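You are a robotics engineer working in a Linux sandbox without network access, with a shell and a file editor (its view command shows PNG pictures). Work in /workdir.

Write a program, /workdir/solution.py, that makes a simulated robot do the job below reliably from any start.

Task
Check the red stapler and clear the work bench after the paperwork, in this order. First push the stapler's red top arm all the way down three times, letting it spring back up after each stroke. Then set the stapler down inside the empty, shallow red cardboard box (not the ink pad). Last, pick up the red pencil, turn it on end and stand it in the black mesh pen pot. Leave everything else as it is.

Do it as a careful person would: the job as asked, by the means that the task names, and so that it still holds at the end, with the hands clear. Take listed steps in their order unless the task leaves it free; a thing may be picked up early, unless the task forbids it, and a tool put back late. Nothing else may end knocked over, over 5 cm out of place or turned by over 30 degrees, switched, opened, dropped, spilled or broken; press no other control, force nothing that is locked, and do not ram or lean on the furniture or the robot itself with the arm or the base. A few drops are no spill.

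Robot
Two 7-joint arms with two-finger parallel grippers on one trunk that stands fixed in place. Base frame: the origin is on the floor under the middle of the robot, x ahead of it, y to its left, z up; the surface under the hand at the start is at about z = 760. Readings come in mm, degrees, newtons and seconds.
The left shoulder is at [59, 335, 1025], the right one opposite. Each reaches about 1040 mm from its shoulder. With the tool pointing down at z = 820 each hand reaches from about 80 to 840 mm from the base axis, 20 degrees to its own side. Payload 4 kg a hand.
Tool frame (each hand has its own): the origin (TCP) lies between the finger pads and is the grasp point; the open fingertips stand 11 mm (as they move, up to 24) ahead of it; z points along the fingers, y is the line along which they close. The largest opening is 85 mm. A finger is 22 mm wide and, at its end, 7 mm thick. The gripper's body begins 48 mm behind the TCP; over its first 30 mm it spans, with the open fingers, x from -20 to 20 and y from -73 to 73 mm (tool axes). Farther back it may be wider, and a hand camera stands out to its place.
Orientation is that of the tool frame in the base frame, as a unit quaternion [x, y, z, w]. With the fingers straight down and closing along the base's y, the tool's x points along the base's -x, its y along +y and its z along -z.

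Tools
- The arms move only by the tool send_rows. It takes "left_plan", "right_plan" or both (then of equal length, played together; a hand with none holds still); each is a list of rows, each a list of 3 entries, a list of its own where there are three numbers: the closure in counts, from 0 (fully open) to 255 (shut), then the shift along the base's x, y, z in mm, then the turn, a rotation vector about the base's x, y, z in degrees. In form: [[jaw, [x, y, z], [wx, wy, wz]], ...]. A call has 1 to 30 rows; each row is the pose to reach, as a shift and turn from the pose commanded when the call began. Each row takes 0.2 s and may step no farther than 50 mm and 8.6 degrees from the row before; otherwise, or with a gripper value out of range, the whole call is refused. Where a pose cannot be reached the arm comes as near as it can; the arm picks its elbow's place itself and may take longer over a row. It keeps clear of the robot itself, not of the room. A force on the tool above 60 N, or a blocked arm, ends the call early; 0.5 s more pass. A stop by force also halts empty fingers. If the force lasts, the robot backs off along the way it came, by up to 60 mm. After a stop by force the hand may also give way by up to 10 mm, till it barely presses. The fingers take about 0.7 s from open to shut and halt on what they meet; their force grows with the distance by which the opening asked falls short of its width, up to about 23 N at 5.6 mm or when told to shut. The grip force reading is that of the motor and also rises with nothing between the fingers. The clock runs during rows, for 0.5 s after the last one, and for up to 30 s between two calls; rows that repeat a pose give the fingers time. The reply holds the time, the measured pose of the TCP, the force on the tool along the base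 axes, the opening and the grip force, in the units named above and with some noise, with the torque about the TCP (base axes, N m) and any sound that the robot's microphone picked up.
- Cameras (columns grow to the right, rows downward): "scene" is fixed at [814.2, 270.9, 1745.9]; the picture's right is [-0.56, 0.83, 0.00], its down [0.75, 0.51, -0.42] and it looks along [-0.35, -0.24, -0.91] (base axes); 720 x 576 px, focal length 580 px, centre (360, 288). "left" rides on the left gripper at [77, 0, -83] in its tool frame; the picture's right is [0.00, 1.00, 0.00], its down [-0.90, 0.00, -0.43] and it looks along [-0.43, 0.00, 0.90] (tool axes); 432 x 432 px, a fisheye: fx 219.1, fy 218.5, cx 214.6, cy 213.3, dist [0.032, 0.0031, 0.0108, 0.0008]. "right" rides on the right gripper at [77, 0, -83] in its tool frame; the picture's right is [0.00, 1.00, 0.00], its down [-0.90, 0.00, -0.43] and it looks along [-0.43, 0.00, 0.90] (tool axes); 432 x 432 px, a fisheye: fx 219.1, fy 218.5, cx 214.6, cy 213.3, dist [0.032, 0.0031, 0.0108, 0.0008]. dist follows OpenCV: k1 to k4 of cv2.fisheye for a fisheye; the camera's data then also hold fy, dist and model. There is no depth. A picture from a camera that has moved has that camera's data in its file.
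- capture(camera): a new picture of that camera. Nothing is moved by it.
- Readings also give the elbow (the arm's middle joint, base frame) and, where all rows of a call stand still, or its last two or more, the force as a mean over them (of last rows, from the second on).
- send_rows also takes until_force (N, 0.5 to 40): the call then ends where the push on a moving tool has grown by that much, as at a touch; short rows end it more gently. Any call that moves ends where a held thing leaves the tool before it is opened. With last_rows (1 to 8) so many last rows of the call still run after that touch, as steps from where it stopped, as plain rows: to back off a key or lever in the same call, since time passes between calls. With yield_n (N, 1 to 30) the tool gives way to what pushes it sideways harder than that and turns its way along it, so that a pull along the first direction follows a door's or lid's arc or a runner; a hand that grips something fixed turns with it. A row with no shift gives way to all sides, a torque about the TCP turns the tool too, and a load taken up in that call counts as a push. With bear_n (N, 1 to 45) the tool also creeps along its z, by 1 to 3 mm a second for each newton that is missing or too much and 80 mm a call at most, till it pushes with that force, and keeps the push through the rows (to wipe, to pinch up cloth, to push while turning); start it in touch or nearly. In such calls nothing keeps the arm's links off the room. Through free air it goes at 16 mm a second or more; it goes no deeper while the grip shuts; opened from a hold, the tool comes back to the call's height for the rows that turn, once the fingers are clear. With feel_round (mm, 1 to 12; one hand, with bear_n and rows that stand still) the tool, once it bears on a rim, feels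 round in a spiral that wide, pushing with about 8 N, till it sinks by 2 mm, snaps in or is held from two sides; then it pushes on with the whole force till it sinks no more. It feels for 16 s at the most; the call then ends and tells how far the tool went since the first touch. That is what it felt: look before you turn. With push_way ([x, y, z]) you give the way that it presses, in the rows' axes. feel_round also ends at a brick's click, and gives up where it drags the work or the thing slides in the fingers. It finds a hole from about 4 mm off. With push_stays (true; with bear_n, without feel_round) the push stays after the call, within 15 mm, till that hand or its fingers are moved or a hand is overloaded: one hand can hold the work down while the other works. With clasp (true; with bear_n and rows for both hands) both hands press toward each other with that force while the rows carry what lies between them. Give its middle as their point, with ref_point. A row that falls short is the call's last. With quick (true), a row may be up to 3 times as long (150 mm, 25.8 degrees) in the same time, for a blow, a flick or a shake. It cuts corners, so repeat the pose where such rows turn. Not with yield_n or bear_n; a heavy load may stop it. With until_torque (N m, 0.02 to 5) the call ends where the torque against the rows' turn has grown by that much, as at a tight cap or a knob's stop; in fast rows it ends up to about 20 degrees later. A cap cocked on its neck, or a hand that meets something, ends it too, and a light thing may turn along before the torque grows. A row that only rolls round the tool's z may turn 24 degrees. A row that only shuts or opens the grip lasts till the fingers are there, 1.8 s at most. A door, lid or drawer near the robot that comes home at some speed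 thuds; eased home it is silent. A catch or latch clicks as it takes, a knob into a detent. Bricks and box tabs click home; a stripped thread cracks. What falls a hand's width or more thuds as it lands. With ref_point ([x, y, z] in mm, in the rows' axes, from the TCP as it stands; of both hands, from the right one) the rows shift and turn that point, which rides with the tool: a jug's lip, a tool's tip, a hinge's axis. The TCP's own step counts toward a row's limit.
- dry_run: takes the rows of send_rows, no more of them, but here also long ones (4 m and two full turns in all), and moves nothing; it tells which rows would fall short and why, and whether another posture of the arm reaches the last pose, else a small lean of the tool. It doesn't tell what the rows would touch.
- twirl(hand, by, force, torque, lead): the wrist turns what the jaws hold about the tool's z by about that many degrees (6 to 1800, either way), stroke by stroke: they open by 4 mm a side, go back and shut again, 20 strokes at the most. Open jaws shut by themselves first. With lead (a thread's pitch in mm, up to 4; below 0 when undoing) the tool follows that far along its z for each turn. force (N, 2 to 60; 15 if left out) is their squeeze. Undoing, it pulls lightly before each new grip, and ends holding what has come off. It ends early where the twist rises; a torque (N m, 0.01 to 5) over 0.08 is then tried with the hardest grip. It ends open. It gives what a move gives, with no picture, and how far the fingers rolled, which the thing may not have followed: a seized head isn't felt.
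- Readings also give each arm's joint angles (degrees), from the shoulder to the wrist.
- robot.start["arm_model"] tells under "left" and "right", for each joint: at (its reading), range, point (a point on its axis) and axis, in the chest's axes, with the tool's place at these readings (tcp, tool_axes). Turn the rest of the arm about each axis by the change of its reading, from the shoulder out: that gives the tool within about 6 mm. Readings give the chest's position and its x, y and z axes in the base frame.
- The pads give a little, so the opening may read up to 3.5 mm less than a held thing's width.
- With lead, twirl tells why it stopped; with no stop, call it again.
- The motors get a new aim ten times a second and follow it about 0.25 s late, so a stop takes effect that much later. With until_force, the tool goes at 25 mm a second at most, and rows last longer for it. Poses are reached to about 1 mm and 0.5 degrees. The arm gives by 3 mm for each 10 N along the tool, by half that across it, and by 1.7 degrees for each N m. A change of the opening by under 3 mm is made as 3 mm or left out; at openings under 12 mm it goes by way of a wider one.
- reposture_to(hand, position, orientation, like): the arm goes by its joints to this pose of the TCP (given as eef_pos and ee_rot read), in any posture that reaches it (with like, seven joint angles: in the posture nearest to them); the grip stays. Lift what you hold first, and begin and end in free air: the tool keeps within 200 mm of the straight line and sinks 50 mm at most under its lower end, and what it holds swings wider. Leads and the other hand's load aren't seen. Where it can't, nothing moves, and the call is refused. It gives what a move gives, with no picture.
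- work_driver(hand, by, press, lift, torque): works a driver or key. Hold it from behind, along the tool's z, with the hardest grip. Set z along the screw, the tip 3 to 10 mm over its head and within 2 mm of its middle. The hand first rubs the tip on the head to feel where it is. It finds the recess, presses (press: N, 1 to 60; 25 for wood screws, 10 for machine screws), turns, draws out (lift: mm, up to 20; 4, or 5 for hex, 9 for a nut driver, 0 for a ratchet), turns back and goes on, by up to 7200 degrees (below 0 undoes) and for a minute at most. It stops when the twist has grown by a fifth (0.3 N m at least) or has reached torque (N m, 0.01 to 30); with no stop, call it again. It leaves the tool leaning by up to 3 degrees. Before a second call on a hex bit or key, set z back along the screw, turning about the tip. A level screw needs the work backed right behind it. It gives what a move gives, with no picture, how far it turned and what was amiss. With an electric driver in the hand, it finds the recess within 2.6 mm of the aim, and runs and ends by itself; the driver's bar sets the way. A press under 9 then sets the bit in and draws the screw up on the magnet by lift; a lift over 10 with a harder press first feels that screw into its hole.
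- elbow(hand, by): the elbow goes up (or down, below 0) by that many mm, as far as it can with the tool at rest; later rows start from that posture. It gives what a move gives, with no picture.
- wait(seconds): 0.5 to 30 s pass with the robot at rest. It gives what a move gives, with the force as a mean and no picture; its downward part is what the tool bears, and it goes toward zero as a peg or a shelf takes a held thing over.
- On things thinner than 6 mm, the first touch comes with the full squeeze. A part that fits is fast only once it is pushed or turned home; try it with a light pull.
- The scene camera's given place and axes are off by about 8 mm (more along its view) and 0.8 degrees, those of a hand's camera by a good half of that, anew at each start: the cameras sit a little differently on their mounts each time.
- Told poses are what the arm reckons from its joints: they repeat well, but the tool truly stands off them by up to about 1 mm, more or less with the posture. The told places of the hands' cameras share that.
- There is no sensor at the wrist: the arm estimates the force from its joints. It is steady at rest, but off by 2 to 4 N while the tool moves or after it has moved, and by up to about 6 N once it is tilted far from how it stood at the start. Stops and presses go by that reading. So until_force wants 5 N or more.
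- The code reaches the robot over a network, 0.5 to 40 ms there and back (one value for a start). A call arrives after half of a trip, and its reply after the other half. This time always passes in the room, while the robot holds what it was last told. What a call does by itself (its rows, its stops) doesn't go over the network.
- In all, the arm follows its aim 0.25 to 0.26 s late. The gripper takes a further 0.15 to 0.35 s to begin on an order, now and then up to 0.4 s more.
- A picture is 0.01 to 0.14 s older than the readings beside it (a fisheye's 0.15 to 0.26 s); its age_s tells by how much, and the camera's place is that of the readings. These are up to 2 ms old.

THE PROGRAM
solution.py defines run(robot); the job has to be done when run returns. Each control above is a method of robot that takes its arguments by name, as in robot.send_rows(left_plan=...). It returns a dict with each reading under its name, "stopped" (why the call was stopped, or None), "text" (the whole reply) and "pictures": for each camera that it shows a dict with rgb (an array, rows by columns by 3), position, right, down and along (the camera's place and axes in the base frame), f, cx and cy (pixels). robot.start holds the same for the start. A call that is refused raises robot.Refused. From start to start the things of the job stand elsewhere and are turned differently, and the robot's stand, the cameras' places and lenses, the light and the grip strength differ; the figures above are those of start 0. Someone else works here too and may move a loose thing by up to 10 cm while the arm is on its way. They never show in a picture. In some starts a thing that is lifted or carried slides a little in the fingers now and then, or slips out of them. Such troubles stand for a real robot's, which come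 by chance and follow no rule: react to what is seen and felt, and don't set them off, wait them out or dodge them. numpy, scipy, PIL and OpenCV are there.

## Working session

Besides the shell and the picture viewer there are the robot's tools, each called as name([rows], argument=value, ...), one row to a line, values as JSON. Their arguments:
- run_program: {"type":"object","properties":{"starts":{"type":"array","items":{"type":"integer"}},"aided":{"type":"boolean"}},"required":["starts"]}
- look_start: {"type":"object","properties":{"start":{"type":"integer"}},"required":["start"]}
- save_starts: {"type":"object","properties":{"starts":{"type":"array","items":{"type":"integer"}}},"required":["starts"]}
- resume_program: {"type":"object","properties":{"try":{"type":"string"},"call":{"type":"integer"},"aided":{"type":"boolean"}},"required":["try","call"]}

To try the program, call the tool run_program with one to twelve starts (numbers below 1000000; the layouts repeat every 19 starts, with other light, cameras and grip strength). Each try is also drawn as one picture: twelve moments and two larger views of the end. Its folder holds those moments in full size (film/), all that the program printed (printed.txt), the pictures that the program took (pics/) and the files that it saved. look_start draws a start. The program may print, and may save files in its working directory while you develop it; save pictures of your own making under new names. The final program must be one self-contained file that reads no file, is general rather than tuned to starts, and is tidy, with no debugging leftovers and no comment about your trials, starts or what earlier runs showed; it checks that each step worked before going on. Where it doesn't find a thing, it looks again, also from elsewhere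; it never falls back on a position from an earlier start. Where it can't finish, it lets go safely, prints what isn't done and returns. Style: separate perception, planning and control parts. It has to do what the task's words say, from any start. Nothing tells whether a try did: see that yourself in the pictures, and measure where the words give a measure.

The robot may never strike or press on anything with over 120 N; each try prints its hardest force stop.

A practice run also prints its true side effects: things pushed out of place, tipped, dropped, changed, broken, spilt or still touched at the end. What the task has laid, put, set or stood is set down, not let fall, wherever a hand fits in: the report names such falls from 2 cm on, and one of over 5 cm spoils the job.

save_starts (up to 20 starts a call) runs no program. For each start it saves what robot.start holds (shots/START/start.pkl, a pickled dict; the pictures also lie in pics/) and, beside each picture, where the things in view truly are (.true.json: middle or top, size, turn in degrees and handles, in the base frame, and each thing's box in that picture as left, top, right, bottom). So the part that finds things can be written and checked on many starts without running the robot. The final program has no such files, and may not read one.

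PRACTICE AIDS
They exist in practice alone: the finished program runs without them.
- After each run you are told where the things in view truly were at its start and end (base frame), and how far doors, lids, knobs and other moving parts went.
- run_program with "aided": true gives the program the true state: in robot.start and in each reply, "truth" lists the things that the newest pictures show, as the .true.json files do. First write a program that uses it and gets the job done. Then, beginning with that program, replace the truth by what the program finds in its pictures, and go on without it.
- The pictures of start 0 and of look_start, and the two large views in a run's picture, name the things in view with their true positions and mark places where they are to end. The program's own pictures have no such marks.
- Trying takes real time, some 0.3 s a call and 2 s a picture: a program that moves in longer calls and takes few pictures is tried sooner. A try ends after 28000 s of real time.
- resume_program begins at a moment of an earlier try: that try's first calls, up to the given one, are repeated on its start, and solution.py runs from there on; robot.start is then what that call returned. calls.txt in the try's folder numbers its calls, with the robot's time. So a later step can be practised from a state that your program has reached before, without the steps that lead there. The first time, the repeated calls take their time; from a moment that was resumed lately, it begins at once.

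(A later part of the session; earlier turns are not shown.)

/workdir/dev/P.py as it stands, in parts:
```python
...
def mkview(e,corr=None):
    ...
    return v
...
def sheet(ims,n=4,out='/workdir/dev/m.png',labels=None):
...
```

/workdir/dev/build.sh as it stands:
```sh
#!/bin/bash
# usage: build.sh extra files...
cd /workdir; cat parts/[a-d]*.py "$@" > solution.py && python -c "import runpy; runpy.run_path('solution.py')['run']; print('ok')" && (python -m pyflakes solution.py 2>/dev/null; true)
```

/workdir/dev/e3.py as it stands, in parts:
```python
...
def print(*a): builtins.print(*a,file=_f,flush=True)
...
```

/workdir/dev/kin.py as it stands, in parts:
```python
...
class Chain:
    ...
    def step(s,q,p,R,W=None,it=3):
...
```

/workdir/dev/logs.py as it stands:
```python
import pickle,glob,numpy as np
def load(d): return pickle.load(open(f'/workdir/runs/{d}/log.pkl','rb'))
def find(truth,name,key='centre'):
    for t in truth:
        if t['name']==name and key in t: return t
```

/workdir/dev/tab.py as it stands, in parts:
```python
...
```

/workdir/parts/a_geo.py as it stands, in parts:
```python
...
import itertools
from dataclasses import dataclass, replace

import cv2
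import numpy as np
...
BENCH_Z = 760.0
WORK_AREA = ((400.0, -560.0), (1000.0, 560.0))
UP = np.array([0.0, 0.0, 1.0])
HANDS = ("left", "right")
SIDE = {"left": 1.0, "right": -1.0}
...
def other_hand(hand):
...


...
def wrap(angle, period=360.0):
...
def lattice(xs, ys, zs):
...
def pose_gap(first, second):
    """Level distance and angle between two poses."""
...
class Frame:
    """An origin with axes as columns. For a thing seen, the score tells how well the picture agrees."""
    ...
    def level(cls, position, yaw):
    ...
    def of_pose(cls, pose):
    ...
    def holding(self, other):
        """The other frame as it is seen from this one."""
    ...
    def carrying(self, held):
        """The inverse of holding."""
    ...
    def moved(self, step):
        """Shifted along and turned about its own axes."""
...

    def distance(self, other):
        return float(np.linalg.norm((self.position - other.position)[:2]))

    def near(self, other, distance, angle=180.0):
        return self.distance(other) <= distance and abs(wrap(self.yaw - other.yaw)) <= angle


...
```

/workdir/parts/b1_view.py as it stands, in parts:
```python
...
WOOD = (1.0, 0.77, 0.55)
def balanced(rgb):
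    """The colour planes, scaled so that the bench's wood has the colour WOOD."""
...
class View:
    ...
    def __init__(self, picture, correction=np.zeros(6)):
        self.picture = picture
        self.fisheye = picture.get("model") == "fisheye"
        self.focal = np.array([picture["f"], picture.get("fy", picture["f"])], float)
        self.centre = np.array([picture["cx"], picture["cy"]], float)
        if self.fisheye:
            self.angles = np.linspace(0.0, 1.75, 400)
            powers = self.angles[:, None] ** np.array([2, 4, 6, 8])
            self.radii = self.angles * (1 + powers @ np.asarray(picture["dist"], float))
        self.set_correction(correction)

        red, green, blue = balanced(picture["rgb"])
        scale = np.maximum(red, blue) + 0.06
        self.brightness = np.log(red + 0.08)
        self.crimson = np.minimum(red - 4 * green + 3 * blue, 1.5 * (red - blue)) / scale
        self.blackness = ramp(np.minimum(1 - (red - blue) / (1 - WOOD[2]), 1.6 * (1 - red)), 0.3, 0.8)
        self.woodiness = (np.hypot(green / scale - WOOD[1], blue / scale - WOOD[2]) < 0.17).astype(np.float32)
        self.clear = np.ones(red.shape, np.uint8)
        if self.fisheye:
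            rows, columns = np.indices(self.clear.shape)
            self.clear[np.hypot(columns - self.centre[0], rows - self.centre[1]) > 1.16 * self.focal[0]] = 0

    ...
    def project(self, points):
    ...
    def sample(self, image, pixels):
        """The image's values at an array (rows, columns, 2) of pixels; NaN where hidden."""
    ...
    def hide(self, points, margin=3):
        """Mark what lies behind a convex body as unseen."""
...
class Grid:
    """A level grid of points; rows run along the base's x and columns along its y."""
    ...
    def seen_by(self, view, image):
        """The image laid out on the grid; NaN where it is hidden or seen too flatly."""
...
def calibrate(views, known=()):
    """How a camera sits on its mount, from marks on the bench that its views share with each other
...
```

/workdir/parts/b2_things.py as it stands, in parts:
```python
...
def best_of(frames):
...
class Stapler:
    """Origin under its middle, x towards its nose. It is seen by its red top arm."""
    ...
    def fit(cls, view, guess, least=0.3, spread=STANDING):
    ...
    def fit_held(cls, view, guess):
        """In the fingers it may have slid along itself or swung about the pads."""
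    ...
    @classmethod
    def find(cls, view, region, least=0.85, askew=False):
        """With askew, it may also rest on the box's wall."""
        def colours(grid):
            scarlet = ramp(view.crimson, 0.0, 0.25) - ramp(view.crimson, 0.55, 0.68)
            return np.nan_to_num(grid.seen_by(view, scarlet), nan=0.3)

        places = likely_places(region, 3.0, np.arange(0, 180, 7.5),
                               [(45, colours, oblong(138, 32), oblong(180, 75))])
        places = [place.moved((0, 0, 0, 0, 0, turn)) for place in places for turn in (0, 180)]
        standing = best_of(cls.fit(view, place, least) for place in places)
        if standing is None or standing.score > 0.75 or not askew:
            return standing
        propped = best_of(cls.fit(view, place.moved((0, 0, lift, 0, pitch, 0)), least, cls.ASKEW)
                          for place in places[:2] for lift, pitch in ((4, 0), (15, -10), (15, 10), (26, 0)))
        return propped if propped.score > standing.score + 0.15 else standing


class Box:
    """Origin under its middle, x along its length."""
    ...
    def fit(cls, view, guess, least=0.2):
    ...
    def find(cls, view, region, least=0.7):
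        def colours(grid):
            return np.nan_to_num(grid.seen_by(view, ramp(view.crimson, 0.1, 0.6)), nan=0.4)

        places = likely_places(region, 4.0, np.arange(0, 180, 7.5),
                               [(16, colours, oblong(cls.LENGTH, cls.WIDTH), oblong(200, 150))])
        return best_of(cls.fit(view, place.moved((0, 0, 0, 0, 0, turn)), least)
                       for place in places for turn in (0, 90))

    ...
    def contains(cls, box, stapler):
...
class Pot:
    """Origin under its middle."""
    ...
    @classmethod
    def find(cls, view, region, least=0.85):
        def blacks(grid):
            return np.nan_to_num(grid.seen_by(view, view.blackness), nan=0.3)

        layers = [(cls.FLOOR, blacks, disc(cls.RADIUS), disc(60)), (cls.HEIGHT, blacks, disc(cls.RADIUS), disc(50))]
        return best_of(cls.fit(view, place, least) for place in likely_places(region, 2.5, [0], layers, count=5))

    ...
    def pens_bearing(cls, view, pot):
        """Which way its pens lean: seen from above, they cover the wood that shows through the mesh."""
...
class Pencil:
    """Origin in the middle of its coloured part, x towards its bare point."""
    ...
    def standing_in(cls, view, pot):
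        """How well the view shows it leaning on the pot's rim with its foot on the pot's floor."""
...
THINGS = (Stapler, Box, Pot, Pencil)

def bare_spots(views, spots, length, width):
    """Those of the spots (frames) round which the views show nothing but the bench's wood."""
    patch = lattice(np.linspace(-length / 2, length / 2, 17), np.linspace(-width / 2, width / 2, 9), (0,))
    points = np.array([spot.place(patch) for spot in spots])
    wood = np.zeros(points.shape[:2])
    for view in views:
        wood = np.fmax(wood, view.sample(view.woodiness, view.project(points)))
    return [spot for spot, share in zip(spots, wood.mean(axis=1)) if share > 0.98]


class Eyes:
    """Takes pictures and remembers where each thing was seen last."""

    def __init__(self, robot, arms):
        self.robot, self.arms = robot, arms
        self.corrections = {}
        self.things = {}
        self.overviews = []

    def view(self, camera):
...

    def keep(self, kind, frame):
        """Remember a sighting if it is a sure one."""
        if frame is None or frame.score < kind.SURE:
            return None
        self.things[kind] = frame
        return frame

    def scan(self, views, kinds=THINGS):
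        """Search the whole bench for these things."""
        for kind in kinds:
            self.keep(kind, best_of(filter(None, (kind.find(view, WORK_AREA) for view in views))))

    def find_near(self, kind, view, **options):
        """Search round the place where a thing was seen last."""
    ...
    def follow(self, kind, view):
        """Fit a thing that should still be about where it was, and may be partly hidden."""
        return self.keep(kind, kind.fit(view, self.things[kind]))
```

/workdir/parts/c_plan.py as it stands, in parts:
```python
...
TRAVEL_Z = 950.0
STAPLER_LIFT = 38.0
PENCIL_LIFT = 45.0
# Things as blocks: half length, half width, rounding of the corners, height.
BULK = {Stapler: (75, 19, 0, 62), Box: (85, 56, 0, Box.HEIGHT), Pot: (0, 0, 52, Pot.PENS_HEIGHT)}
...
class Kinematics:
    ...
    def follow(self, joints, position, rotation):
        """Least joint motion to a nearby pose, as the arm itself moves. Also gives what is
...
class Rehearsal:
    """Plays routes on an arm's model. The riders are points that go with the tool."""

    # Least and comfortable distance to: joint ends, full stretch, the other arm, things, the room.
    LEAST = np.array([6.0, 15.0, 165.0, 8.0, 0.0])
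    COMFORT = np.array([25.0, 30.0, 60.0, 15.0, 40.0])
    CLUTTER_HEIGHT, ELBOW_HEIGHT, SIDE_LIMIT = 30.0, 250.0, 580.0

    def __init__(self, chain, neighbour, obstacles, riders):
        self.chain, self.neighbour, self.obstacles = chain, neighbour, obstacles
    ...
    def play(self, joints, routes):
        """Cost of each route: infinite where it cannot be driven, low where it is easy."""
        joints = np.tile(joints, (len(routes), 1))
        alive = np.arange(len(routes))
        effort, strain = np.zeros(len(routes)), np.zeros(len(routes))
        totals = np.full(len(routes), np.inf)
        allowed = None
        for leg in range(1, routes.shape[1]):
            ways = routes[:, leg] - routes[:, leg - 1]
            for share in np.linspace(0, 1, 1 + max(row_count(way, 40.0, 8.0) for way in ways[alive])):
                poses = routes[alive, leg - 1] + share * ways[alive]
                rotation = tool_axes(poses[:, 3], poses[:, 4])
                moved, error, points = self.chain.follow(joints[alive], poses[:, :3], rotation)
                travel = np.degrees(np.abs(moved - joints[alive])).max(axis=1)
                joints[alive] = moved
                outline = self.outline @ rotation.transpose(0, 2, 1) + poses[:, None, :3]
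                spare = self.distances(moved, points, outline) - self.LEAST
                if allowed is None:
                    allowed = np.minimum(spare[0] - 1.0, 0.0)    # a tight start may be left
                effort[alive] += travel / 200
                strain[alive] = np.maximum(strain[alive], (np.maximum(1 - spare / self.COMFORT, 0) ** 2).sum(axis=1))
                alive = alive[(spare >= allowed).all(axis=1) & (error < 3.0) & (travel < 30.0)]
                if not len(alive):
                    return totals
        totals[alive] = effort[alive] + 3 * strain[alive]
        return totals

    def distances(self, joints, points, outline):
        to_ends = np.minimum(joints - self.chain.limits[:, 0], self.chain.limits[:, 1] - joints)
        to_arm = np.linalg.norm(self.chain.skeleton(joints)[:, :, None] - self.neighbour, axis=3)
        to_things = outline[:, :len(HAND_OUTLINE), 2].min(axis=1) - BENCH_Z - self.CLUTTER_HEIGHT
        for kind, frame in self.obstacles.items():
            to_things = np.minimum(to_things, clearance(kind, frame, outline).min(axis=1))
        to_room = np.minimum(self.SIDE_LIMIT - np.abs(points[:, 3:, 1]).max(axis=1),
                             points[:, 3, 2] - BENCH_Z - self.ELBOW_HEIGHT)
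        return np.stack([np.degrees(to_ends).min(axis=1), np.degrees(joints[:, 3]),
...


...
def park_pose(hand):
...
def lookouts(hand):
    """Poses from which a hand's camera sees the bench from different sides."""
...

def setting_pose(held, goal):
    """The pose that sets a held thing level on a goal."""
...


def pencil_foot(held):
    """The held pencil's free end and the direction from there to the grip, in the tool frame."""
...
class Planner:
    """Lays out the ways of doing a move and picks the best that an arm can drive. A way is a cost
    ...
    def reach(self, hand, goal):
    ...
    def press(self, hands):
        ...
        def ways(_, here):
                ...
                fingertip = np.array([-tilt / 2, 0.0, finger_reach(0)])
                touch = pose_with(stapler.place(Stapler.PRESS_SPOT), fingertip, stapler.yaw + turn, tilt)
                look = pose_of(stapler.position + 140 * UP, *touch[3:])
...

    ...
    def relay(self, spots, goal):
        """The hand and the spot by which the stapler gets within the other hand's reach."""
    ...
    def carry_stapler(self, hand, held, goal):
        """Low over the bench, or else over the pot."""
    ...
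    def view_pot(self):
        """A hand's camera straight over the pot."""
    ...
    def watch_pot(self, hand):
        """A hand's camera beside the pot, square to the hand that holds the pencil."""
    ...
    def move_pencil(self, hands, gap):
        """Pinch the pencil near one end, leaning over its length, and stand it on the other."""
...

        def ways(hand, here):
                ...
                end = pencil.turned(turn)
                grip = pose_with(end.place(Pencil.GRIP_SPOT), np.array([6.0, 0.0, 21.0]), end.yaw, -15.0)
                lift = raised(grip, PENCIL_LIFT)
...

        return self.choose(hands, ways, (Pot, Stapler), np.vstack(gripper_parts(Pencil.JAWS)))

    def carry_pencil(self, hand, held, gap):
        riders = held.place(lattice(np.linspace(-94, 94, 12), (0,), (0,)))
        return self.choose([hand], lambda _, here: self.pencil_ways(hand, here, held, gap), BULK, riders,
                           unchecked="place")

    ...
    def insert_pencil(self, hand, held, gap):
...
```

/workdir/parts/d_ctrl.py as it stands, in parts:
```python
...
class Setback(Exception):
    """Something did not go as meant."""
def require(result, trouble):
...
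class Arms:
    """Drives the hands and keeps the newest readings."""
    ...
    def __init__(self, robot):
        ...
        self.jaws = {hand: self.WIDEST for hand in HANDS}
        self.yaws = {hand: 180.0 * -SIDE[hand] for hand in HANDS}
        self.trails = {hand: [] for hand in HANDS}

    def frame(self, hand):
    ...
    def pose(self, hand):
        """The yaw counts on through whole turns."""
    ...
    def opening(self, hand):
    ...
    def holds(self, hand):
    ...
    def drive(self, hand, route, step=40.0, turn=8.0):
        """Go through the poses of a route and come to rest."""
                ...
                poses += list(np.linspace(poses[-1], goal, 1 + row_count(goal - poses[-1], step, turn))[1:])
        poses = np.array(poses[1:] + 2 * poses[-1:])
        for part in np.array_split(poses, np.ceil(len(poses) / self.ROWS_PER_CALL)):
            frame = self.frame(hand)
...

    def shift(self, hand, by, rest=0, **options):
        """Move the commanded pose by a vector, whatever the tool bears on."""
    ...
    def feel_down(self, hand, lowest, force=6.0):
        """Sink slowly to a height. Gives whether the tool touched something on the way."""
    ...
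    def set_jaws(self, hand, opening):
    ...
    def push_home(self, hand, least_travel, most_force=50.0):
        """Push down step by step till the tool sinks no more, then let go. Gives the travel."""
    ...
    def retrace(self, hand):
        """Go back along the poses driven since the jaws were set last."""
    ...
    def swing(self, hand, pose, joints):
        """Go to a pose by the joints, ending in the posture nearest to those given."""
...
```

```bash
cd /workdir && python - <<'E'
def sub(p,*pairs):
    s=open(p).read()
    for a,b in zip(pairs[::2],pairs[1::2]):
        assert s.count(a)==1,(p,a,s.count(a))
        s=s.replace(a,b)
    open(p,'w').write(s)
sub('parts/a_geo.py','from dataclasses import dataclass, replace\n','from dataclasses import dataclass, replace\nfrom types import SimpleNamespace\n',
'''    def distance(self, other):''','''    def turned(self, angle):
        return self.moved((0, 0, 0, 0, 0, angle))

    def distance(self, other):''',
'''    def near(self, other, distance, angle=180.0):
        return self.distance(other) <= distance and abs(wrap(self.yaw - other.yaw)) <= angle''',
'''    def near(self, other, distance, angle):
        """Whether it lies about where the other does, either way round."""
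        return self.distance(other) <= distance and abs(wrap(self.yaw - other.yaw, 180)) <= angle''')
sub('parts/b2_things.py',
'[place.moved((0, 0, 0, 0, 0, turn)) for place','[place.turned(turn) for place',
'''        return best_of(cls.fit(view, place.moved((0, 0, 0, 0, 0, turn)), least)
                       for place in places for turn in (0, 90))''','''        return best_of(cls.fit(view, place.turned(turn), least) for place in places for turn in (0, 90))''',
'''    def find(cls, view, region, least=0.85, askew=False):
        """With askew, it may also rest on the box's wall."""''','''    def find(cls, view, region, least=0.85):
        """It stands on the bench, or else askew on something low."""''',
' or standing.score > 0.75 or not askew:',' or standing.score > 0.75:',
'''        self.things = {}
        self.overviews = []
''','''        self.things = {}
''',
'''    def scan(self, views, kinds=THINGS):
        """Search the whole bench for these things."""
        for kind in kinds:
            self.keep(kind, best_of(filter(None, (kind.find(view, WORK_AREA) for view in views))))
''','''    def scan(self, views, kinds):
        """Search the whole bench for these things. Gives those that were not found."""
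        return [kind for kind in kinds
                if not self.keep(kind, best_of(filter(None, (kind.find(view, WORK_AREA) for view in views))))]
''',
'''        return self.keep(kind, kind.fit(view, self.things[kind]))''','''        return self.keep(kind, kind.fit(view, self.things[kind]))

    def unmoved(self, kind, view, distance):
        """Whether a thing is still where it was seen last."""
        seen = kind.fit(view, self.things[kind])
        return seen.score >= kind.SURE and seen.near(self.things[kind], distance, 5)''')
sub('parts/c_plan.py',
'''STAPLER_LIFT = 38.0
PENCIL_LIFT = 45.0
''','''STAPLER_LIFT, PENCIL_LIFT = 38.0, 45.0
STAPLER_JAWS, PENCIL_JAWS = 62.0, 32.0
PRESS_SPOT = np.array([45.0, 0.0, 59.0])      # on the stapler
PINCH_SPOT = np.array([58.0, 0.0, 0.0])       # on the pencil
PINCH_POINT = np.array([6.0, 0.0, 21.0])      # between the fingertips
''',
'Stapler.PRESS_SPOT','PRESS_SPOT',
'end.place(Pencil.GRIP_SPOT), np.array([6.0, 0.0, 21.0])','end.place(PINCH_SPOT), PINCH_POINT',
'Pencil.JAWS','PENCIL_JAWS',
''', BULK, riders,
                           unchecked="place")''',', BULK, riders)',
'''    """Plays routes on an arm's model. The riders are points that go with the tool."""''',
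'''    """Plays routes on an arm's model. The riders are points that go with the tool. They and the
    hand keep off the obstacles, but for a route's last leg, which leads to the work."""''',
'''            ways = routes[:, leg] - routes[:, leg - 1]
''','''            ways = routes[:, leg] - routes[:, leg - 1]
            obstacles = self.obstacles if leg < routes.shape[1] - 1 else {}
''',
'self.distances(moved, points, outline)','self.distances(moved, points, outline, obstacles)',
'def distances(self, joints, points, outline):','def distances(self, joints, points, outline, obstacles):',
'in self.obstacles.items()','in obstacles.items()')
sub('parts/d_ctrl.py','{hand: 180.0 * -SIDE[hand] for','{hand: 0.0 for',
'''        poses = np.array(poses[1:] + 2 * poses[-1:])
        for part in np.array_split(poses, np.ceil(len(poses) / self.ROWS_PER_CALL)):''','''        self.trails[hand].append(poses[0])
        poses = np.array(poses[1:] + 2 * poses[-1:])
        for part in np.array_split(poses, int(np.ceil(len(poses) / self.ROWS_PER_CALL))):''')
E
cat > parts/e_job.py <<'E'


# ======================================================================================
# The job
# ======================================================================================

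class Job:
    """Each step starts with the hands parked and raises a Setback where a check fails."""

    TRIES = 7
    STROKES = 3
    LEAST_STROKE = 11.0

    def __init__(self, robot):
        self.arms = Arms(robot)
        self.eyes = Eyes(robot, self.arms)
        self.planner = Planner(robot.start, self.arms, self.eyes.things)
        self.park_joints = {}
        self.strokes = 0
        self.pencil_taken = False

    def run(self):
        steps = [("calibrate the cameras", self.calibrate_cameras),
                 ("press the stapler three times", self.press_stapler),
                 ("set the stapler in the box", self.box_stapler),
                 ("stand the pencil in the pot", self.pot_pencil)]
        while steps and self.attempt(*steps[0]):
            steps.pop(0)
        undone = [name for name, _ in steps]
        if not self.attempt("clear the hands", self.clear_hands):
            undone.append("clear the hands")
        print("Not done: " + "; ".join(undone) + "." if undone else "The job is done.")

    def attempt(self, name, step):
        for _ in range(self.TRIES):
            try:
                self.clear_hands()
                step()
                return True
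            except Setback as setback:
                print(f"Trying to {name}: {setback}.")
        return False

    # ---- Moving out of the way

    def clear_hands(self):
        """Put back what is held and park both hands."""
        for hand in sorted(HANDS, key=lambda hand: (self.arms.holds(hand), -self.arms.height(hand))):
            if self.arms.holds(hand):
                self.arms.retrace(hand)
                self.arms.feel_down(hand, BENCH_Z + 15)
                self.let_go(hand)
            self.park(hand)

    def let_go(self, hand):
        self.arms.set_jaws(hand, self.arms.opening(hand) + 22)

    def park(self, hand):
        goal = park_pose(hand)
        if self.arms.height(hand) < TRAVEL_Z - 10:
            self.arms.shift(hand, (TRAVEL_Z - self.arms.height(hand)) * UP)
        if self.arms.jaws[hand] < Arms.WIDEST:
            self.arms.set_jaws(hand, Arms.WIDEST)
        if max(pose_gap(self.arms.pose(hand), goal)) > 5:
            plan = self.planner.reach(hand, goal)
            if plan:
                self.arms.drive(hand, plan.move)
            else:
                require(hand in self.park_joints, f"the {hand} hand has no way to its resting place")
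                self.arms.shift(hand, (goal[2] - self.arms.height(hand)) * UP)
        joints = self.park_joints.setdefault(hand, self.arms.joints(hand))
        if np.degrees(np.abs(self.arms.joints(hand) - joints)).max() > 15:
            self.arms.swing(hand, goal, joints)

    # ---- Looking

    def look_around(self, hand):
        views = []
        for lookout in lookouts(hand):
            plan = self.planner.reach(hand, lookout)
            if plan:
                self.arms.drive(hand, plan.move)
                views.append(self.eyes.view(hand))
        self.park(hand)
        return views

    def calibrate_cameras(self):
        known = []
        for hand in HANDS:
            views = self.look_around(hand)
            require(len(views) > 1, f"the {hand} hand cannot get to its lookouts")
            require(self.eyes.calibrate(hand, views), f"the {hand} camera sees too few marks on the bench")
            known += views
        self.eyes.calibrate("scene", [self.eyes.view("scene")], known)

    def locate(self, *needed):
        """Find the things anew; for those that are needed the hands look round too. Gives the overview."""
        overview = self.eyes.view("scene")
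        missing = [kind for kind in self.eyes.scan([overview], THINGS) if kind in needed]
        for hand in HANDS:
            if missing:
                missing = self.eyes.scan(self.look_around(hand), missing)
        require(not missing, "cannot find the " + " and the ".join(kind.NAME for kind in missing))
        return overview

    def approach(self, kind, plan_for, hands=HANDS):
        """Bring a hand over a thing, till a plan made from a close look starts where the hand is."""
        trouble = f"the {kind.NAME} is out of reach"
        plan = require(plan_for(hands), trouble)
        for _ in range(4):
            self.arms.drive(plan.hand, plan.look)
            require(self.eyes.find_near(kind, self.eyes.view(plan.hand)), f"the {kind.NAME} is not under the hand")
            plan = require(plan_for([plan.hand]), trouble)
            if max(pose_gap(self.arms.pose(plan.hand), plan.look[-1])) < 14:
                return plan
        raise Setback(f"the {kind.NAME} does not stay in one place")

    def confirm(self, kind, hand, distance):
        require(self.eyes.unmoved(kind, self.eyes.view(hand), distance), f"the {kind.NAME} is not where it was")

    # ---- Pressing the stapler

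    def press_stapler(self):
        self.locate(Stapler, Pot)
        plan = self.approach(Stapler, self.planner.press)
        self.arms.set_jaws(plan.hand, 0)
        self.touch_stapler(plan)
        while self.strokes < self.STROKES:
            self.confirm(Stapler, plan.hand, 7)
            travel = self.arms.push_home(plan.hand, self.LEAST_STROKE)
            require(travel > self.LEAST_STROKE, "the stapler's arm did not go all the way down")
            self.strokes += 1
            self.touch_stapler(plan)

    def touch_stapler(self, plan):
        """Feel that the arm stands at its full height."""
        top = plan.touch[-1][2]
        self.arms.drive(plan.hand, plan.ready)
        touched = self.arms.feel_down(plan.hand, top - 14, force=5.0)
        require(touched and abs(self.arms.height(plan.hand) - top) < 6, "the stapler's arm is not under the fingers")

    # ---- Boxing the stapler

    def box_stapler(self):
        overview = self.locate(Stapler, Box, Pot)
        if not self.planner.move_stapler(HANDS, self.box_floor()):
            spots = bare_spots(overview, relay_spots(), 180, 100)
            hand, spot = require(self.planner.relay(spots, self.box_floor()), "no hand can take the stapler to the box")
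            self.move_stapler([hand], spot, lambda view: spot)
            self.clear_hands()
            self.locate(Stapler, Box)
        hand, stapler = self.move_stapler(HANDS, self.box_floor(), self.box_floor)

        view = self.eyes.view(hand)
        stapler = require(self.eyes.keep(Stapler, Stapler.fit(view, stapler)), "the stapler is not where it was set")
        view.hide(stapler.place(Stapler.BODY))
        self.box_floor(view)
        require(Box.contains(self.eyes.things[Box], stapler), "the stapler is not wholly in the box")

    def box_floor(self, view=None):
        """Where the stapler is to stand, by the view if one is given."""
        if view:
            require(self.eyes.follow(Box, view) or self.eyes.find_near(Box, view, least=0.35),
                    "the box is not under the hand")
        return Frame.level([*self.eyes.things[Box].position[:2], BENCH_Z + Box.FLOOR], self.eyes.things[Box].yaw)

    def move_stapler(self, hands, goal, goal_in):
        """Set the stapler on a goal, which goal_in finds again in a view. Gives the hand, which
        ends over the stapler, and where the stapler was left."""
        hand, held = self.pick_stapler(hands, goal)
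        plan = require(self.planner.carry_stapler(hand, held, goal), "there is no way for the stapler")
        for _ in range(4):
            self.arms.drive(hand, plan.carry, step=25, turn=6)
            view, held = self.view_held_stapler(hand, held)
            goal = goal_in(view)
            plan = require(self.planner.carry_stapler(hand, held, goal), "there is no way for the stapler")
            if max(pose_gap(self.arms.pose(hand), plan.carry[-1])) > 10:
                continue
            self.arms.drive(hand, plan.carry)
            floor = plan.place[-1][2]
            touched = self.arms.feel_down(hand, floor - 18)
            view, held = self.view_held_stapler(hand, held)
            stapler = self.arms.frame(hand).carrying(held)
            if touched and abs(self.arms.height(hand) - floor) < 9 and stapler.near(goal_in(view), 6, 5):
                self.let_go(hand)
                self.arms.shift(hand, 115 * UP, rest=2)
                return hand, stapler
            self.arms.shift(hand, (plan.carry[-1][2] - self.arms.height(hand)) * UP)
        raise Setback("the stapler does not come to stand on its goal")

    def pick_stapler(self, hands, goal):
        """Gives the hand and the stapler's frame in it."""
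        plan = self.approach(Stapler, lambda hands: self.planner.move_stapler(hands, goal), hands)
        hand, grip = plan.hand, plan.grip[-1]
        self.arms.set_jaws(hand, STAPLER_JAWS)
        self.arms.drive(hand, plan.ready)
        require(not self.arms.feel_down(hand, grip[2], force=8.0), "the fingers met something beside the stapler")
        self.confirm(Stapler, hand, 7)
        self.arms.set_jaws(hand, 0)
        require(32 < self.arms.opening(hand) < 42, "the fingers do not have the stapler's width between them")
        self.arms.shift(hand, STAPLER_LIFT * UP, rest=2)
        return hand, self.view_held_stapler(hand, Frame.of_pose(grip).holding(self.eyes.things[Stapler]))[1]

    def view_held_stapler(self, hand, held):
        """A view with the stapler masked out, and the stapler's frame in the hand."""
        require(self.arms.opening(hand) > 32, "the stapler slipped out")
        view, tool = self.eyes.view(hand), self.arms.frame(hand)
        stapler = Stapler.fit_held(view, tool.carrying(held))
        require(stapler.score > Stapler.SURE, "the stapler does not sit right in the fingers")
        view.hide(stapler.place(Stapler.BODY))
        return view, tool.holding(stapler)

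    # ---- Potting the pencil

    def pot_pencil(self):
        self.locate(Pot)
        plan = require(self.planner.view_pot(), "the pen pot is out of reach")
        self.arms.drive(plan.hand, plan.look)
        view = self.eyes.view(plan.hand)
        pot = self.find_pot(view)
        if self.pencil_taken and Pencil.standing_in(view, pot) > Pencil.SURE:
            return
        gap = Pot.pens_bearing(view, pot) + 90
        self.park(plan.hand)

        self.locate(Pencil)
        hand, held = self.pick_pencil(gap)
        plan = require(self.planner.carry_pencil(hand, held, gap), "there is no way for the pencil")
        self.arms.drive(hand, plan.carry, step=25, turn=6)
        watch = self.planner.watch_pot(other_hand(hand))
        if watch:
            self.arms.drive(watch.hand, watch.look)
        camera = watch.hand if watch else hand
        for turn in (0, 0, 35, -35, 180):
            held = self.aim_pencil(hand, held, gap + turn, camera)
            if self.lower_pencil(hand, held, camera):
                break
        else:
            raise Setback("the pencil does not get down to the pot's floor")

        self.let_go(hand)
        self.arms.shift(hand, -90 * self.arms.frame(hand).axes[:, 2], rest=2)
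        view = self.eyes.view(camera)
        require(Pencil.standing_in(view, self.find_pot(view)) > Pencil.SURE, "the pencil is not seen in the pot")

    def find_pot(self, view):
        return require(self.eyes.follow(Pot, view) or self.eyes.find_near(Pot, view, least=0.6),
                       "the pen pot is not in view")

    def pick_pencil(self, gap):
        """Gives the hand and the pencil's frame in it."""
        plan = self.approach(Pencil, lambda hands: self.planner.move_pencil(hands, gap))
        hand, grip = plan.hand, plan.grip[-1]
        self.arms.set_jaws(hand, PENCIL_JAWS)
        self.arms.drive(hand, plan.ready)
        touched = self.arms.feel_down(hand, grip[2] - 12, force=5.0)
        require(touched and abs(self.arms.height(hand) - grip[2]) < 5, "the fingers do not get down beside the pencil")
        self.arms.shift(hand, 1.5 * UP)
        self.confirm(Pencil, hand, 10)
        self.arms.set_jaws(hand, 0)
        require(3 < self.arms.opening(hand) < 11, "the fingers do not have the pencil's width between them")
        self.pencil_taken = True
        self.arms.shift(hand, PENCIL_LIFT * UP)
        require(self.arms.holds(hand), "the pencil slipped out")
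        return hand, Frame.of_pose(grip).holding(self.eyes.things[Pencil]).moved((0, 0, 0, 90, 0, 0))

    def aim_pencil(self, hand, held, gap, camera):
        """Bring its foot over the gap in the pot. Gives its frame in the hand."""
        require(self.arms.holds(hand), "the pencil slipped out")
        view, tool = self.eyes.view(camera), self.arms.frame(hand)
        self.find_pot(view)
        if camera != hand:
            seen = Pencil.fit(view, tool.carrying(held), reach=20.0)
            held = tool.holding(seen) if seen.score > Pencil.SURE else held
        plan = require(self.planner.insert_pencil(hand, held, gap), "the pen pot is out of reach")
        self.arms.drive(hand, plan.carry, step=20, turn=5)
        return held

    def lower_pencil(self, hand, held, camera):
        """Gives whether its foot came to stand on the pot's floor; if not, it is raised again."""
        def foot():
            return self.arms.frame(hand).place(pencil_foot(held)[0]) - Pot.FLOOR * UP

        top = self.arms.height(hand)
        floor = top - (foot()[2] - BENCH_Z)
        for height in (60, -25):
            touched = self.arms.feel_down(hand, floor + height, force=5.0)
            require(self.arms.holds(hand), "the pencil slipped out")
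            pot = self.find_pot(self.eyes.view(camera))
            inside = np.hypot(*(foot() - pot.position)[:2]) < Pot.RADIUS - 4
            if inside and touched and self.arms.height(hand) < floor + 18:
                return True
            if touched or not inside:
                break
        self.arms.shift(hand, (top - self.arms.height(hand)) * UP, rest=2)
        return False


def run(robot):
    Job(robot).run()
E
python - <<'E'
def sub(p,*pairs):
    s=open(p).read()
    for a,b in zip(pairs[::2],pairs[1::2]):
        assert s.count(a)==1,(p,a,s.count(a))
        s=s.replace(a,b)
    open(p,'w').write(s)
sub('/workdir/parts/b2_things.py','''def bare_spots(views, spots, length, width):
    """Those of the spots (frames) round which the views show nothing but the bench's wood."""''','''def bare_spots(view, spots, length, width):
    """Those of the spots (frames) round which the view shows nothing but the bench's wood."""''',
'''    points = np.array([spot.place(patch) for spot in spots])
    wood = np.zeros(points.shape[:2])
    for view in views:
        wood = np.fmax(wood, view.sample(view.woodiness, view.project(points)))
''','''    wood = view.sample(view.woodiness, view.project(np.array([spot.place(patch) for spot in spots])))
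''',
'''    def keep(self, kind, frame):''','''    def calibrate(self, camera, views, known=()):
        """Gives whether enough marks agree on the camera's correction."""
        correction, marks = calibrate(views, known)
        if marks >= 25:
            self.corrections[camera] = correction
        return marks >= 25

    def keep(self, kind, frame):''')
sub('/workdir/parts/c_plan.py','''def setting_pose(''','''def relay_spots():
    """Places between the arms where the stapler might change hands, the best first."""
    spots = [Frame.level(point, yaw) for point in lattice(range(500, 690, 30), range(-150, 151, 25), (BENCH_Z,))
             for yaw in (0, 45, 90, 135)]
    return sorted(spots, key=lambda spot: np.hypot(spot.position[0] - 580, spot.position[1]))


def setting_pose(''')
E
cat > dev/sub.py <<'E'
def sub(p,*pairs):
    p='/workdir/parts/'+p if not p.startswith('/') else p
    s=open(p).read()
    for a,b in zip(pairs[::2],pairs[1::2]):
        assert s.count(a)==1,(p,a,s.count(a))
        s=s.replace(a,b)
    open(p,'w').write(s)
E
sed -i 's/\[a-d\]/[a-e]/' dev/build.sh
cd dev; cat > tbare.py <<'E'
from P import *
ims=[]
for s in range(19):
    S=pickle.load(open(f'/workdir/shots/{s}/start.pkl','rb'))
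    v=mkview(('s','scene',S,S)); g=Grid((400,-400),(900,400),2.0,760)
    im=cv2.remap(v.picture['rgb'],v.project(g.points).astype('f4'),None,1); w=np.nan_to_num(g.seen_by(v,v.woodiness))
    im2=im.copy(); im2[w<.5]=im2[w<.5]*.5+[0,0,120]
    ims.append(np.ascontiguousarray(im2[::-1,::-1])); 
sheet(ims,4,labels=[str(i) for i in range(19)])
E
python tbare.py
```

```text
(no output)
```

View /workdir/dev/m.png

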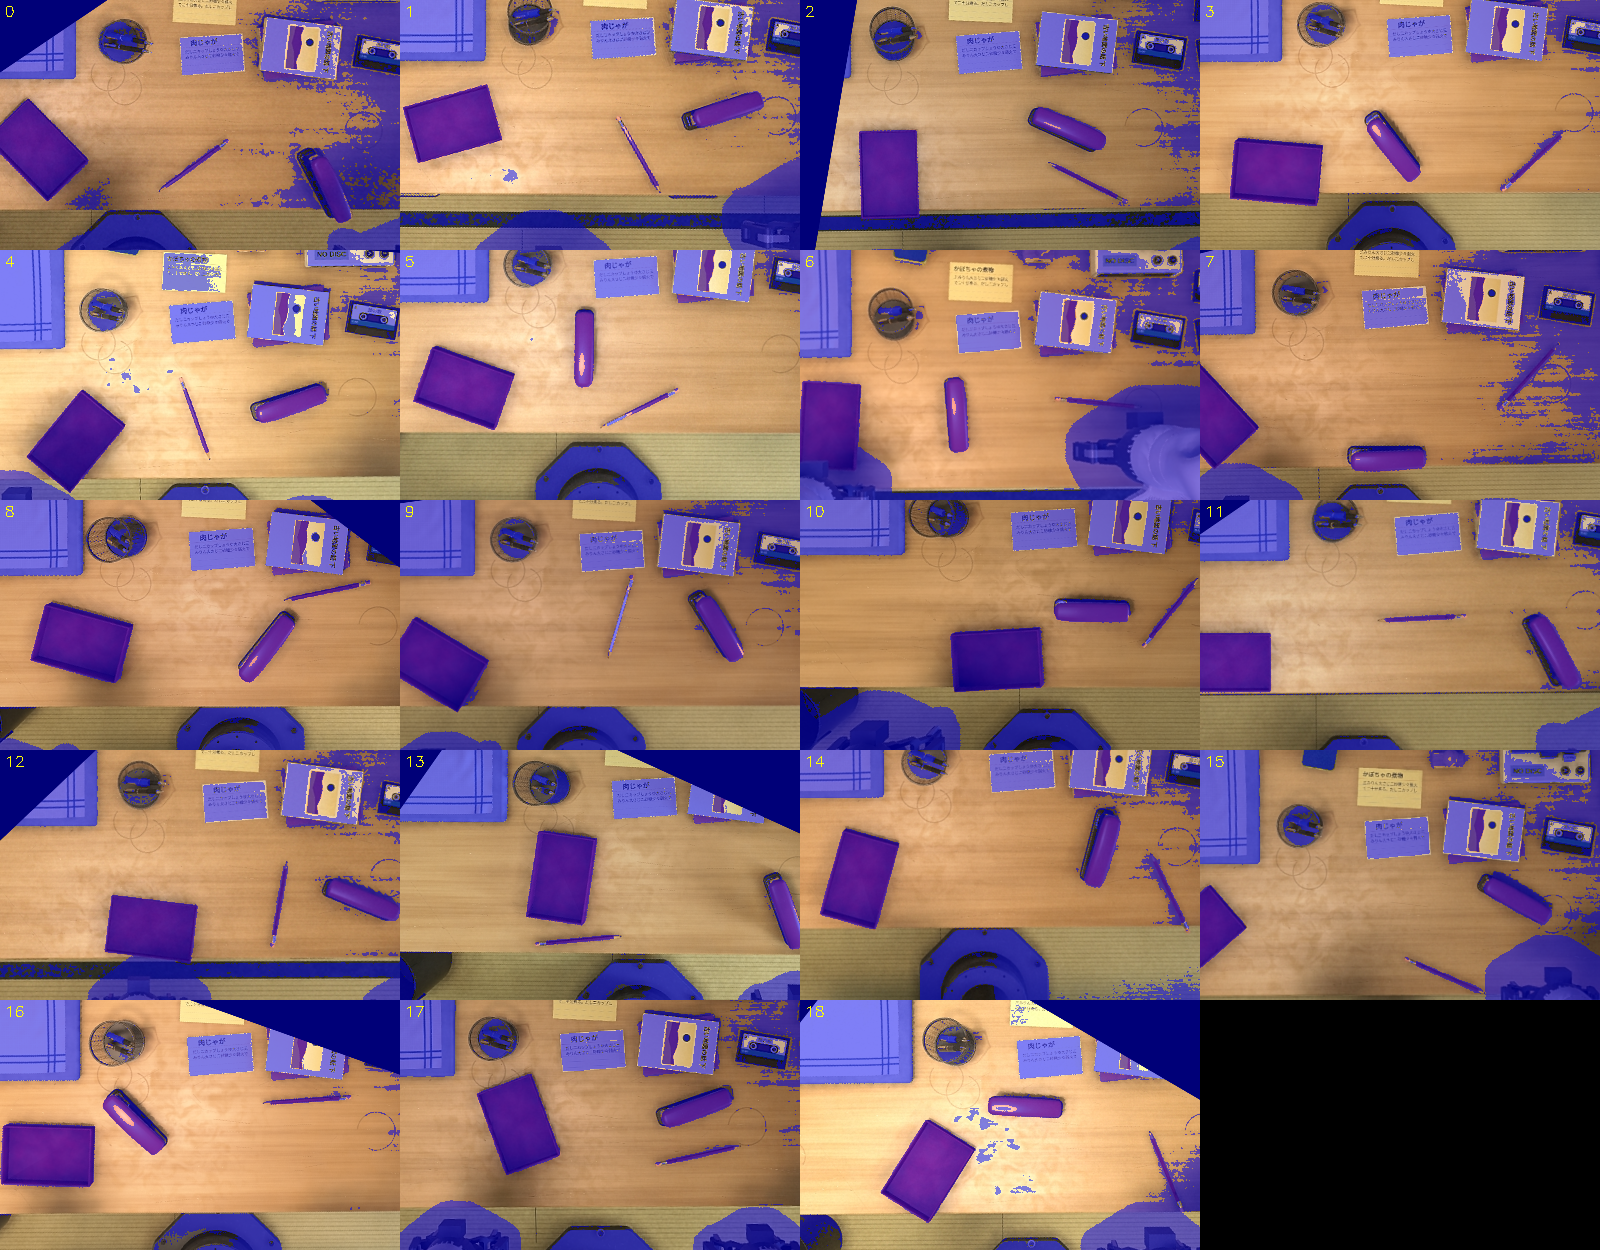

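```bash
cd /workdir/dev && cat > tbare2.py <<'E'
from P import *
for s in range(19):
    S=pickle.load(open(f'/workdir/shots/{s}/start.pkl','rb'))
    v=mkview(('s','scene',S,S)); r,g,b=balanced(v.picture['rgb']); px=find(S['truth'],'pen pot','top'); 
    if not px: continue
    edge=px['top'][0]-330
    out=''
    for name,G in(('wood',Grid((edge+40,-150),(edge+200,150),3.0,760)),('floor',Grid((edge-90,-300),(edge-30,300),3.0,760))):
        R,Gr,B=[G.seen_by(v,p) for p in(r,g,b)]; ok=np.isfinite(R)&(G.seen_by(v,v.crimson)<-.15)&(R>.3)
        hue=((Gr-B)/(R-B+.02))[ok]; sat=((R-B)/R)[ok]
        out+=' %s hue %s sat %s R %s'%(name,np.percentile(hue,[2,50,98]),np.percentile(sat,[2,50,98]),np.percentile(R[ok],[2,50,98]))
    print(s,out)
E
python tbare2.py
```

```text
Traceback (most recent call last):
  File "/workdir/dev/tbare2.py", line 4, in <module>
    v=mkview(('s','scene',S,S)); r,g,b=balanced(v.picture['rgb']); px=find(S['truth'],'pen pot','top');
                                                                           ~^^^^^^^^^
KeyError: 'truth'
```

```bash
cd /workdir/dev && cat tfind.py | head -8; sed -i "s|px=find(S\['truth'\],'pen pot','top');|T=json.load(open(glob.glob(f'/workdir/shots/{s}/pics/*scene.true.json')[0])); px=find(T if isinstance(T,list) else T['things'],'pen pot','top')|; s|^from P import \*|from P import *\nimport json|" tbare2.py; python tbare2.py
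```

```text
from P import *
import os,time; os.chdir('/workdir')
from tab import truth
REG=((400,-560),(1000,560))
print('scene')
for s in range(19):
    d=pickle.load(open(f'shots/{s}/start.pkl','rb')); T=truth(s); v=View(d['pictures']['scene']); t0=time.time()
    for h in HANDS: v.hide(HAND_OUTLINE@Rotation.from_quat(d[h+'_ee_rot']).as_matrix().T+d[h+'_eef_pos'])
0  wood hue [0.34 0.38 0.41] sat [0.42 0.48 0.53] R [1.17 1.41 1.58] floor hue [0.44 0.51 0.55] sat [0.37 0.43 0.47] R [0.66 1.02 1.1 ]
1  wood hue [0.41 0.45 0.47] sat [0.4  0.47 0.52] R [1.14 1.31 1.45] floor hue [0.53 0.61 0.75] sat [0.13 0.42 0.6 ] R [0.3  0.93 1.08]
2  wood hue [0.43 0.47 0.49] sat [0.38 0.45 0.51] R [0.91 1.28 1.41] floor hue [0.59 0.62 0.68] sat [0.32 0.41 0.43] R [0.33 0.85 1.  ]
3  wood hue [0.39 0.45 0.48] sat [0.34 0.44 0.5 ] R [0.62 1.24 1.37] floor hue [0.52 0.63 0.66] sat [0.34 0.38 0.47] R [0.45 0.93 1.02]
4  wood hue [0.41 0.47 0.59] sat [0.3  0.42 0.48] R [0.94 1.13 1.15] floor hue [0.48 0.63 0.67] sat [0.24 0.41 0.45] R [0.36 0.77 0.9 ]
5  wood hue [0.41 0.46 0.51] sat [0.33 0.42 0.48] R [0.87 1.08 1.17] floor hue [0.51 0.66 0.7 ] sat [0.24 0.39 0.44] R [0.39 0.78 0.91]
6  wood hue [0.41 0.48 0.49] sat [0.42 0.48 0.52] R [1.01 1.21 1.37] floor hue [0.55 0.72 2.41] sat [-0.04  0.32  0.43] R [0.3  0.94 1.06]
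7  wood hue [0.42 0.45 0.46] sat [0.41 0.48 0.53] R [1.07 1.19 1.35] floor hue [0.5  0.62 0.64] sat [0.36 0.4  0.49] R [0.39 0.91 1.01]
8  wood hue [0.38 0.45 0.47] sat [0.33 0.41 0.46] R [0.77 1.14 1.24] floor hue [0.51 0.67 0.71] sat [0.19 0.42 0.46] R [0.39 0.76 1.  ]
9  wood hue [0.43 0.47 0.49] sat [0.41 0.47 0.51] R [0.97 1.11 1.25] floor hue [0.52 0.68 0.7 ] sat [0.21 0.38 0.45] R [0.4  0.96 1.06]
10  wood hue [0.38 0.45 0.47] sat [0.39 0.43 0.48] R [0.85 1.24 1.41] floor hue [0.56 0.64 0.66] sat [0.33 0.38 0.43] R [0.54 0.88 0.99]
11  wood hue [0.35 0.39 0.43] sat [0.37 0.44 0.5 ] R [1.17 1.37 1.5 ] floor hue [0.52 0.56 0.59] sat [0.39 0.41 0.44] R [0.77 0.98 1.06]
12  wood hue [0.41 0.45 0.47] sat [0.39 0.46 0.51] R [1.07 1.28 1.44] floor hue [0.6  0.64 0.96] sat [0.07 0.39 0.45] R [0.3  0.99 1.07]
13  wood hue [0.38 0.45 0.47] sat [0.37 0.42 0.46] R [0.87 1.1  1.17] floor hue [0.58 0.63 0.68] sat [0.31 0.43 0.47] R [0.5  0.74 1.04]
14  wood hue [0.45 0.47 0.49] sat [0.4  0.47 0.53] R [1.05 1.24 1.38] floor hue [0.44 0.68 0.73] sat [0.14 0.36 0.45] R [0.41 0.91 1.02]
15  wood hue [0.44 0.46 0.48] sat [0.39 0.46 0.5 ] R [1.01 1.18 1.39] floor hue [0.52 0.62 0.67] sat [0.33 0.4  0.48] R [0.37 0.9  1.  ]
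16  wood hue [0.41 0.47 0.51] sat [0.35 0.44 0.49] R [0.94 1.23 1.3 ] floor hue [0.46 0.63 0.67] sat [0.27 0.42 0.47] R [0.41 0.85 1.  ]
17  wood hue [0.4  0.46 0.48] sat [0.38 0.44 0.49] R [0.85 1.19 1.34] floor hue [0.47 0.68 0.73] sat [0.15 0.39 0.45] R [0.39 0.87 1.1 ]
18  wood hue [0.35 0.44 0.56] sat [0.24 0.35 0.43] R [1.11 1.16 1.16] floor hue [0.47 0.53 0.56] sat [0.4  0.44 0.47] R [0.54 0.8  0.93]
```

```bash
cd /workdir/dev && python - <<'E'
from sub import sub
sub('b1_view.py','''        self.woodiness = (np.hypot(green / scale - WOOD[1], blue / scale - WOOD[2]) < 0.17).astype(np.float32)
''','')
s=open('/workdir/parts/b2_things.py').read()
a=s.index('def bare_spots'); b=s.index('class Eyes')
sub('b2_things.py',s[a:b],'''def bare_spots(view, spots, length, width):
    """Those of the spots (frames) round which the view shows nothing but the bench's wood."""
    patch = lattice(np.linspace(-length / 2, length / 2, 41), np.linspace(-width / 2, width / 2, 21), (0,))
    pixels = view.project(np.array([spot.place(patch) for spot in spots]))
    colour, brightness = view.sample(view.crimson, pixels), view.sample(view.brightness, pixels)
    wood = (np.abs(colour - np.nanmedian(colour)) < 0.12) & (brightness > np.nanmedian(brightness) - 0.8)
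    return [spot for spot, share in zip(spots, wood.mean(axis=1)) if share > 0.99]


''')
E
cat > tbare.py <<'E'
from P import *
ims=[]
for s in range(19):
    S=pickle.load(open(f'/workdir/shots/{s}/start.pkl','rb'))
    v=mkview(('s','scene',S,S)); g=Grid((400,-400),(900,400),2.0,760)
    im=cv2.remap(v.picture['rgb'],v.project(g.points).astype('f4'),None,1)
    sp=bare_spots(v,relay_spots(),180,100)
    for i,f in list(enumerate(sp))[::-1]:
        q=((f.place(np.array([[-75,-19,0],[75,-19,0],[75,19,0],[-75,19,0]]))[:,:2]-g.low)/2)[:,::-1].round().astype(np.int32)
        cv2.polylines(im,[q],True,(0,255,0) if i==0 else (0,90,255),2 if i==0 else 1)
    ims.append(np.ascontiguousarray(im[::-1,::-1])); 
sheet(ims,4,labels=[str(i) for i in range(19)])
E
python tbare.py
```

```text
(no output)
```

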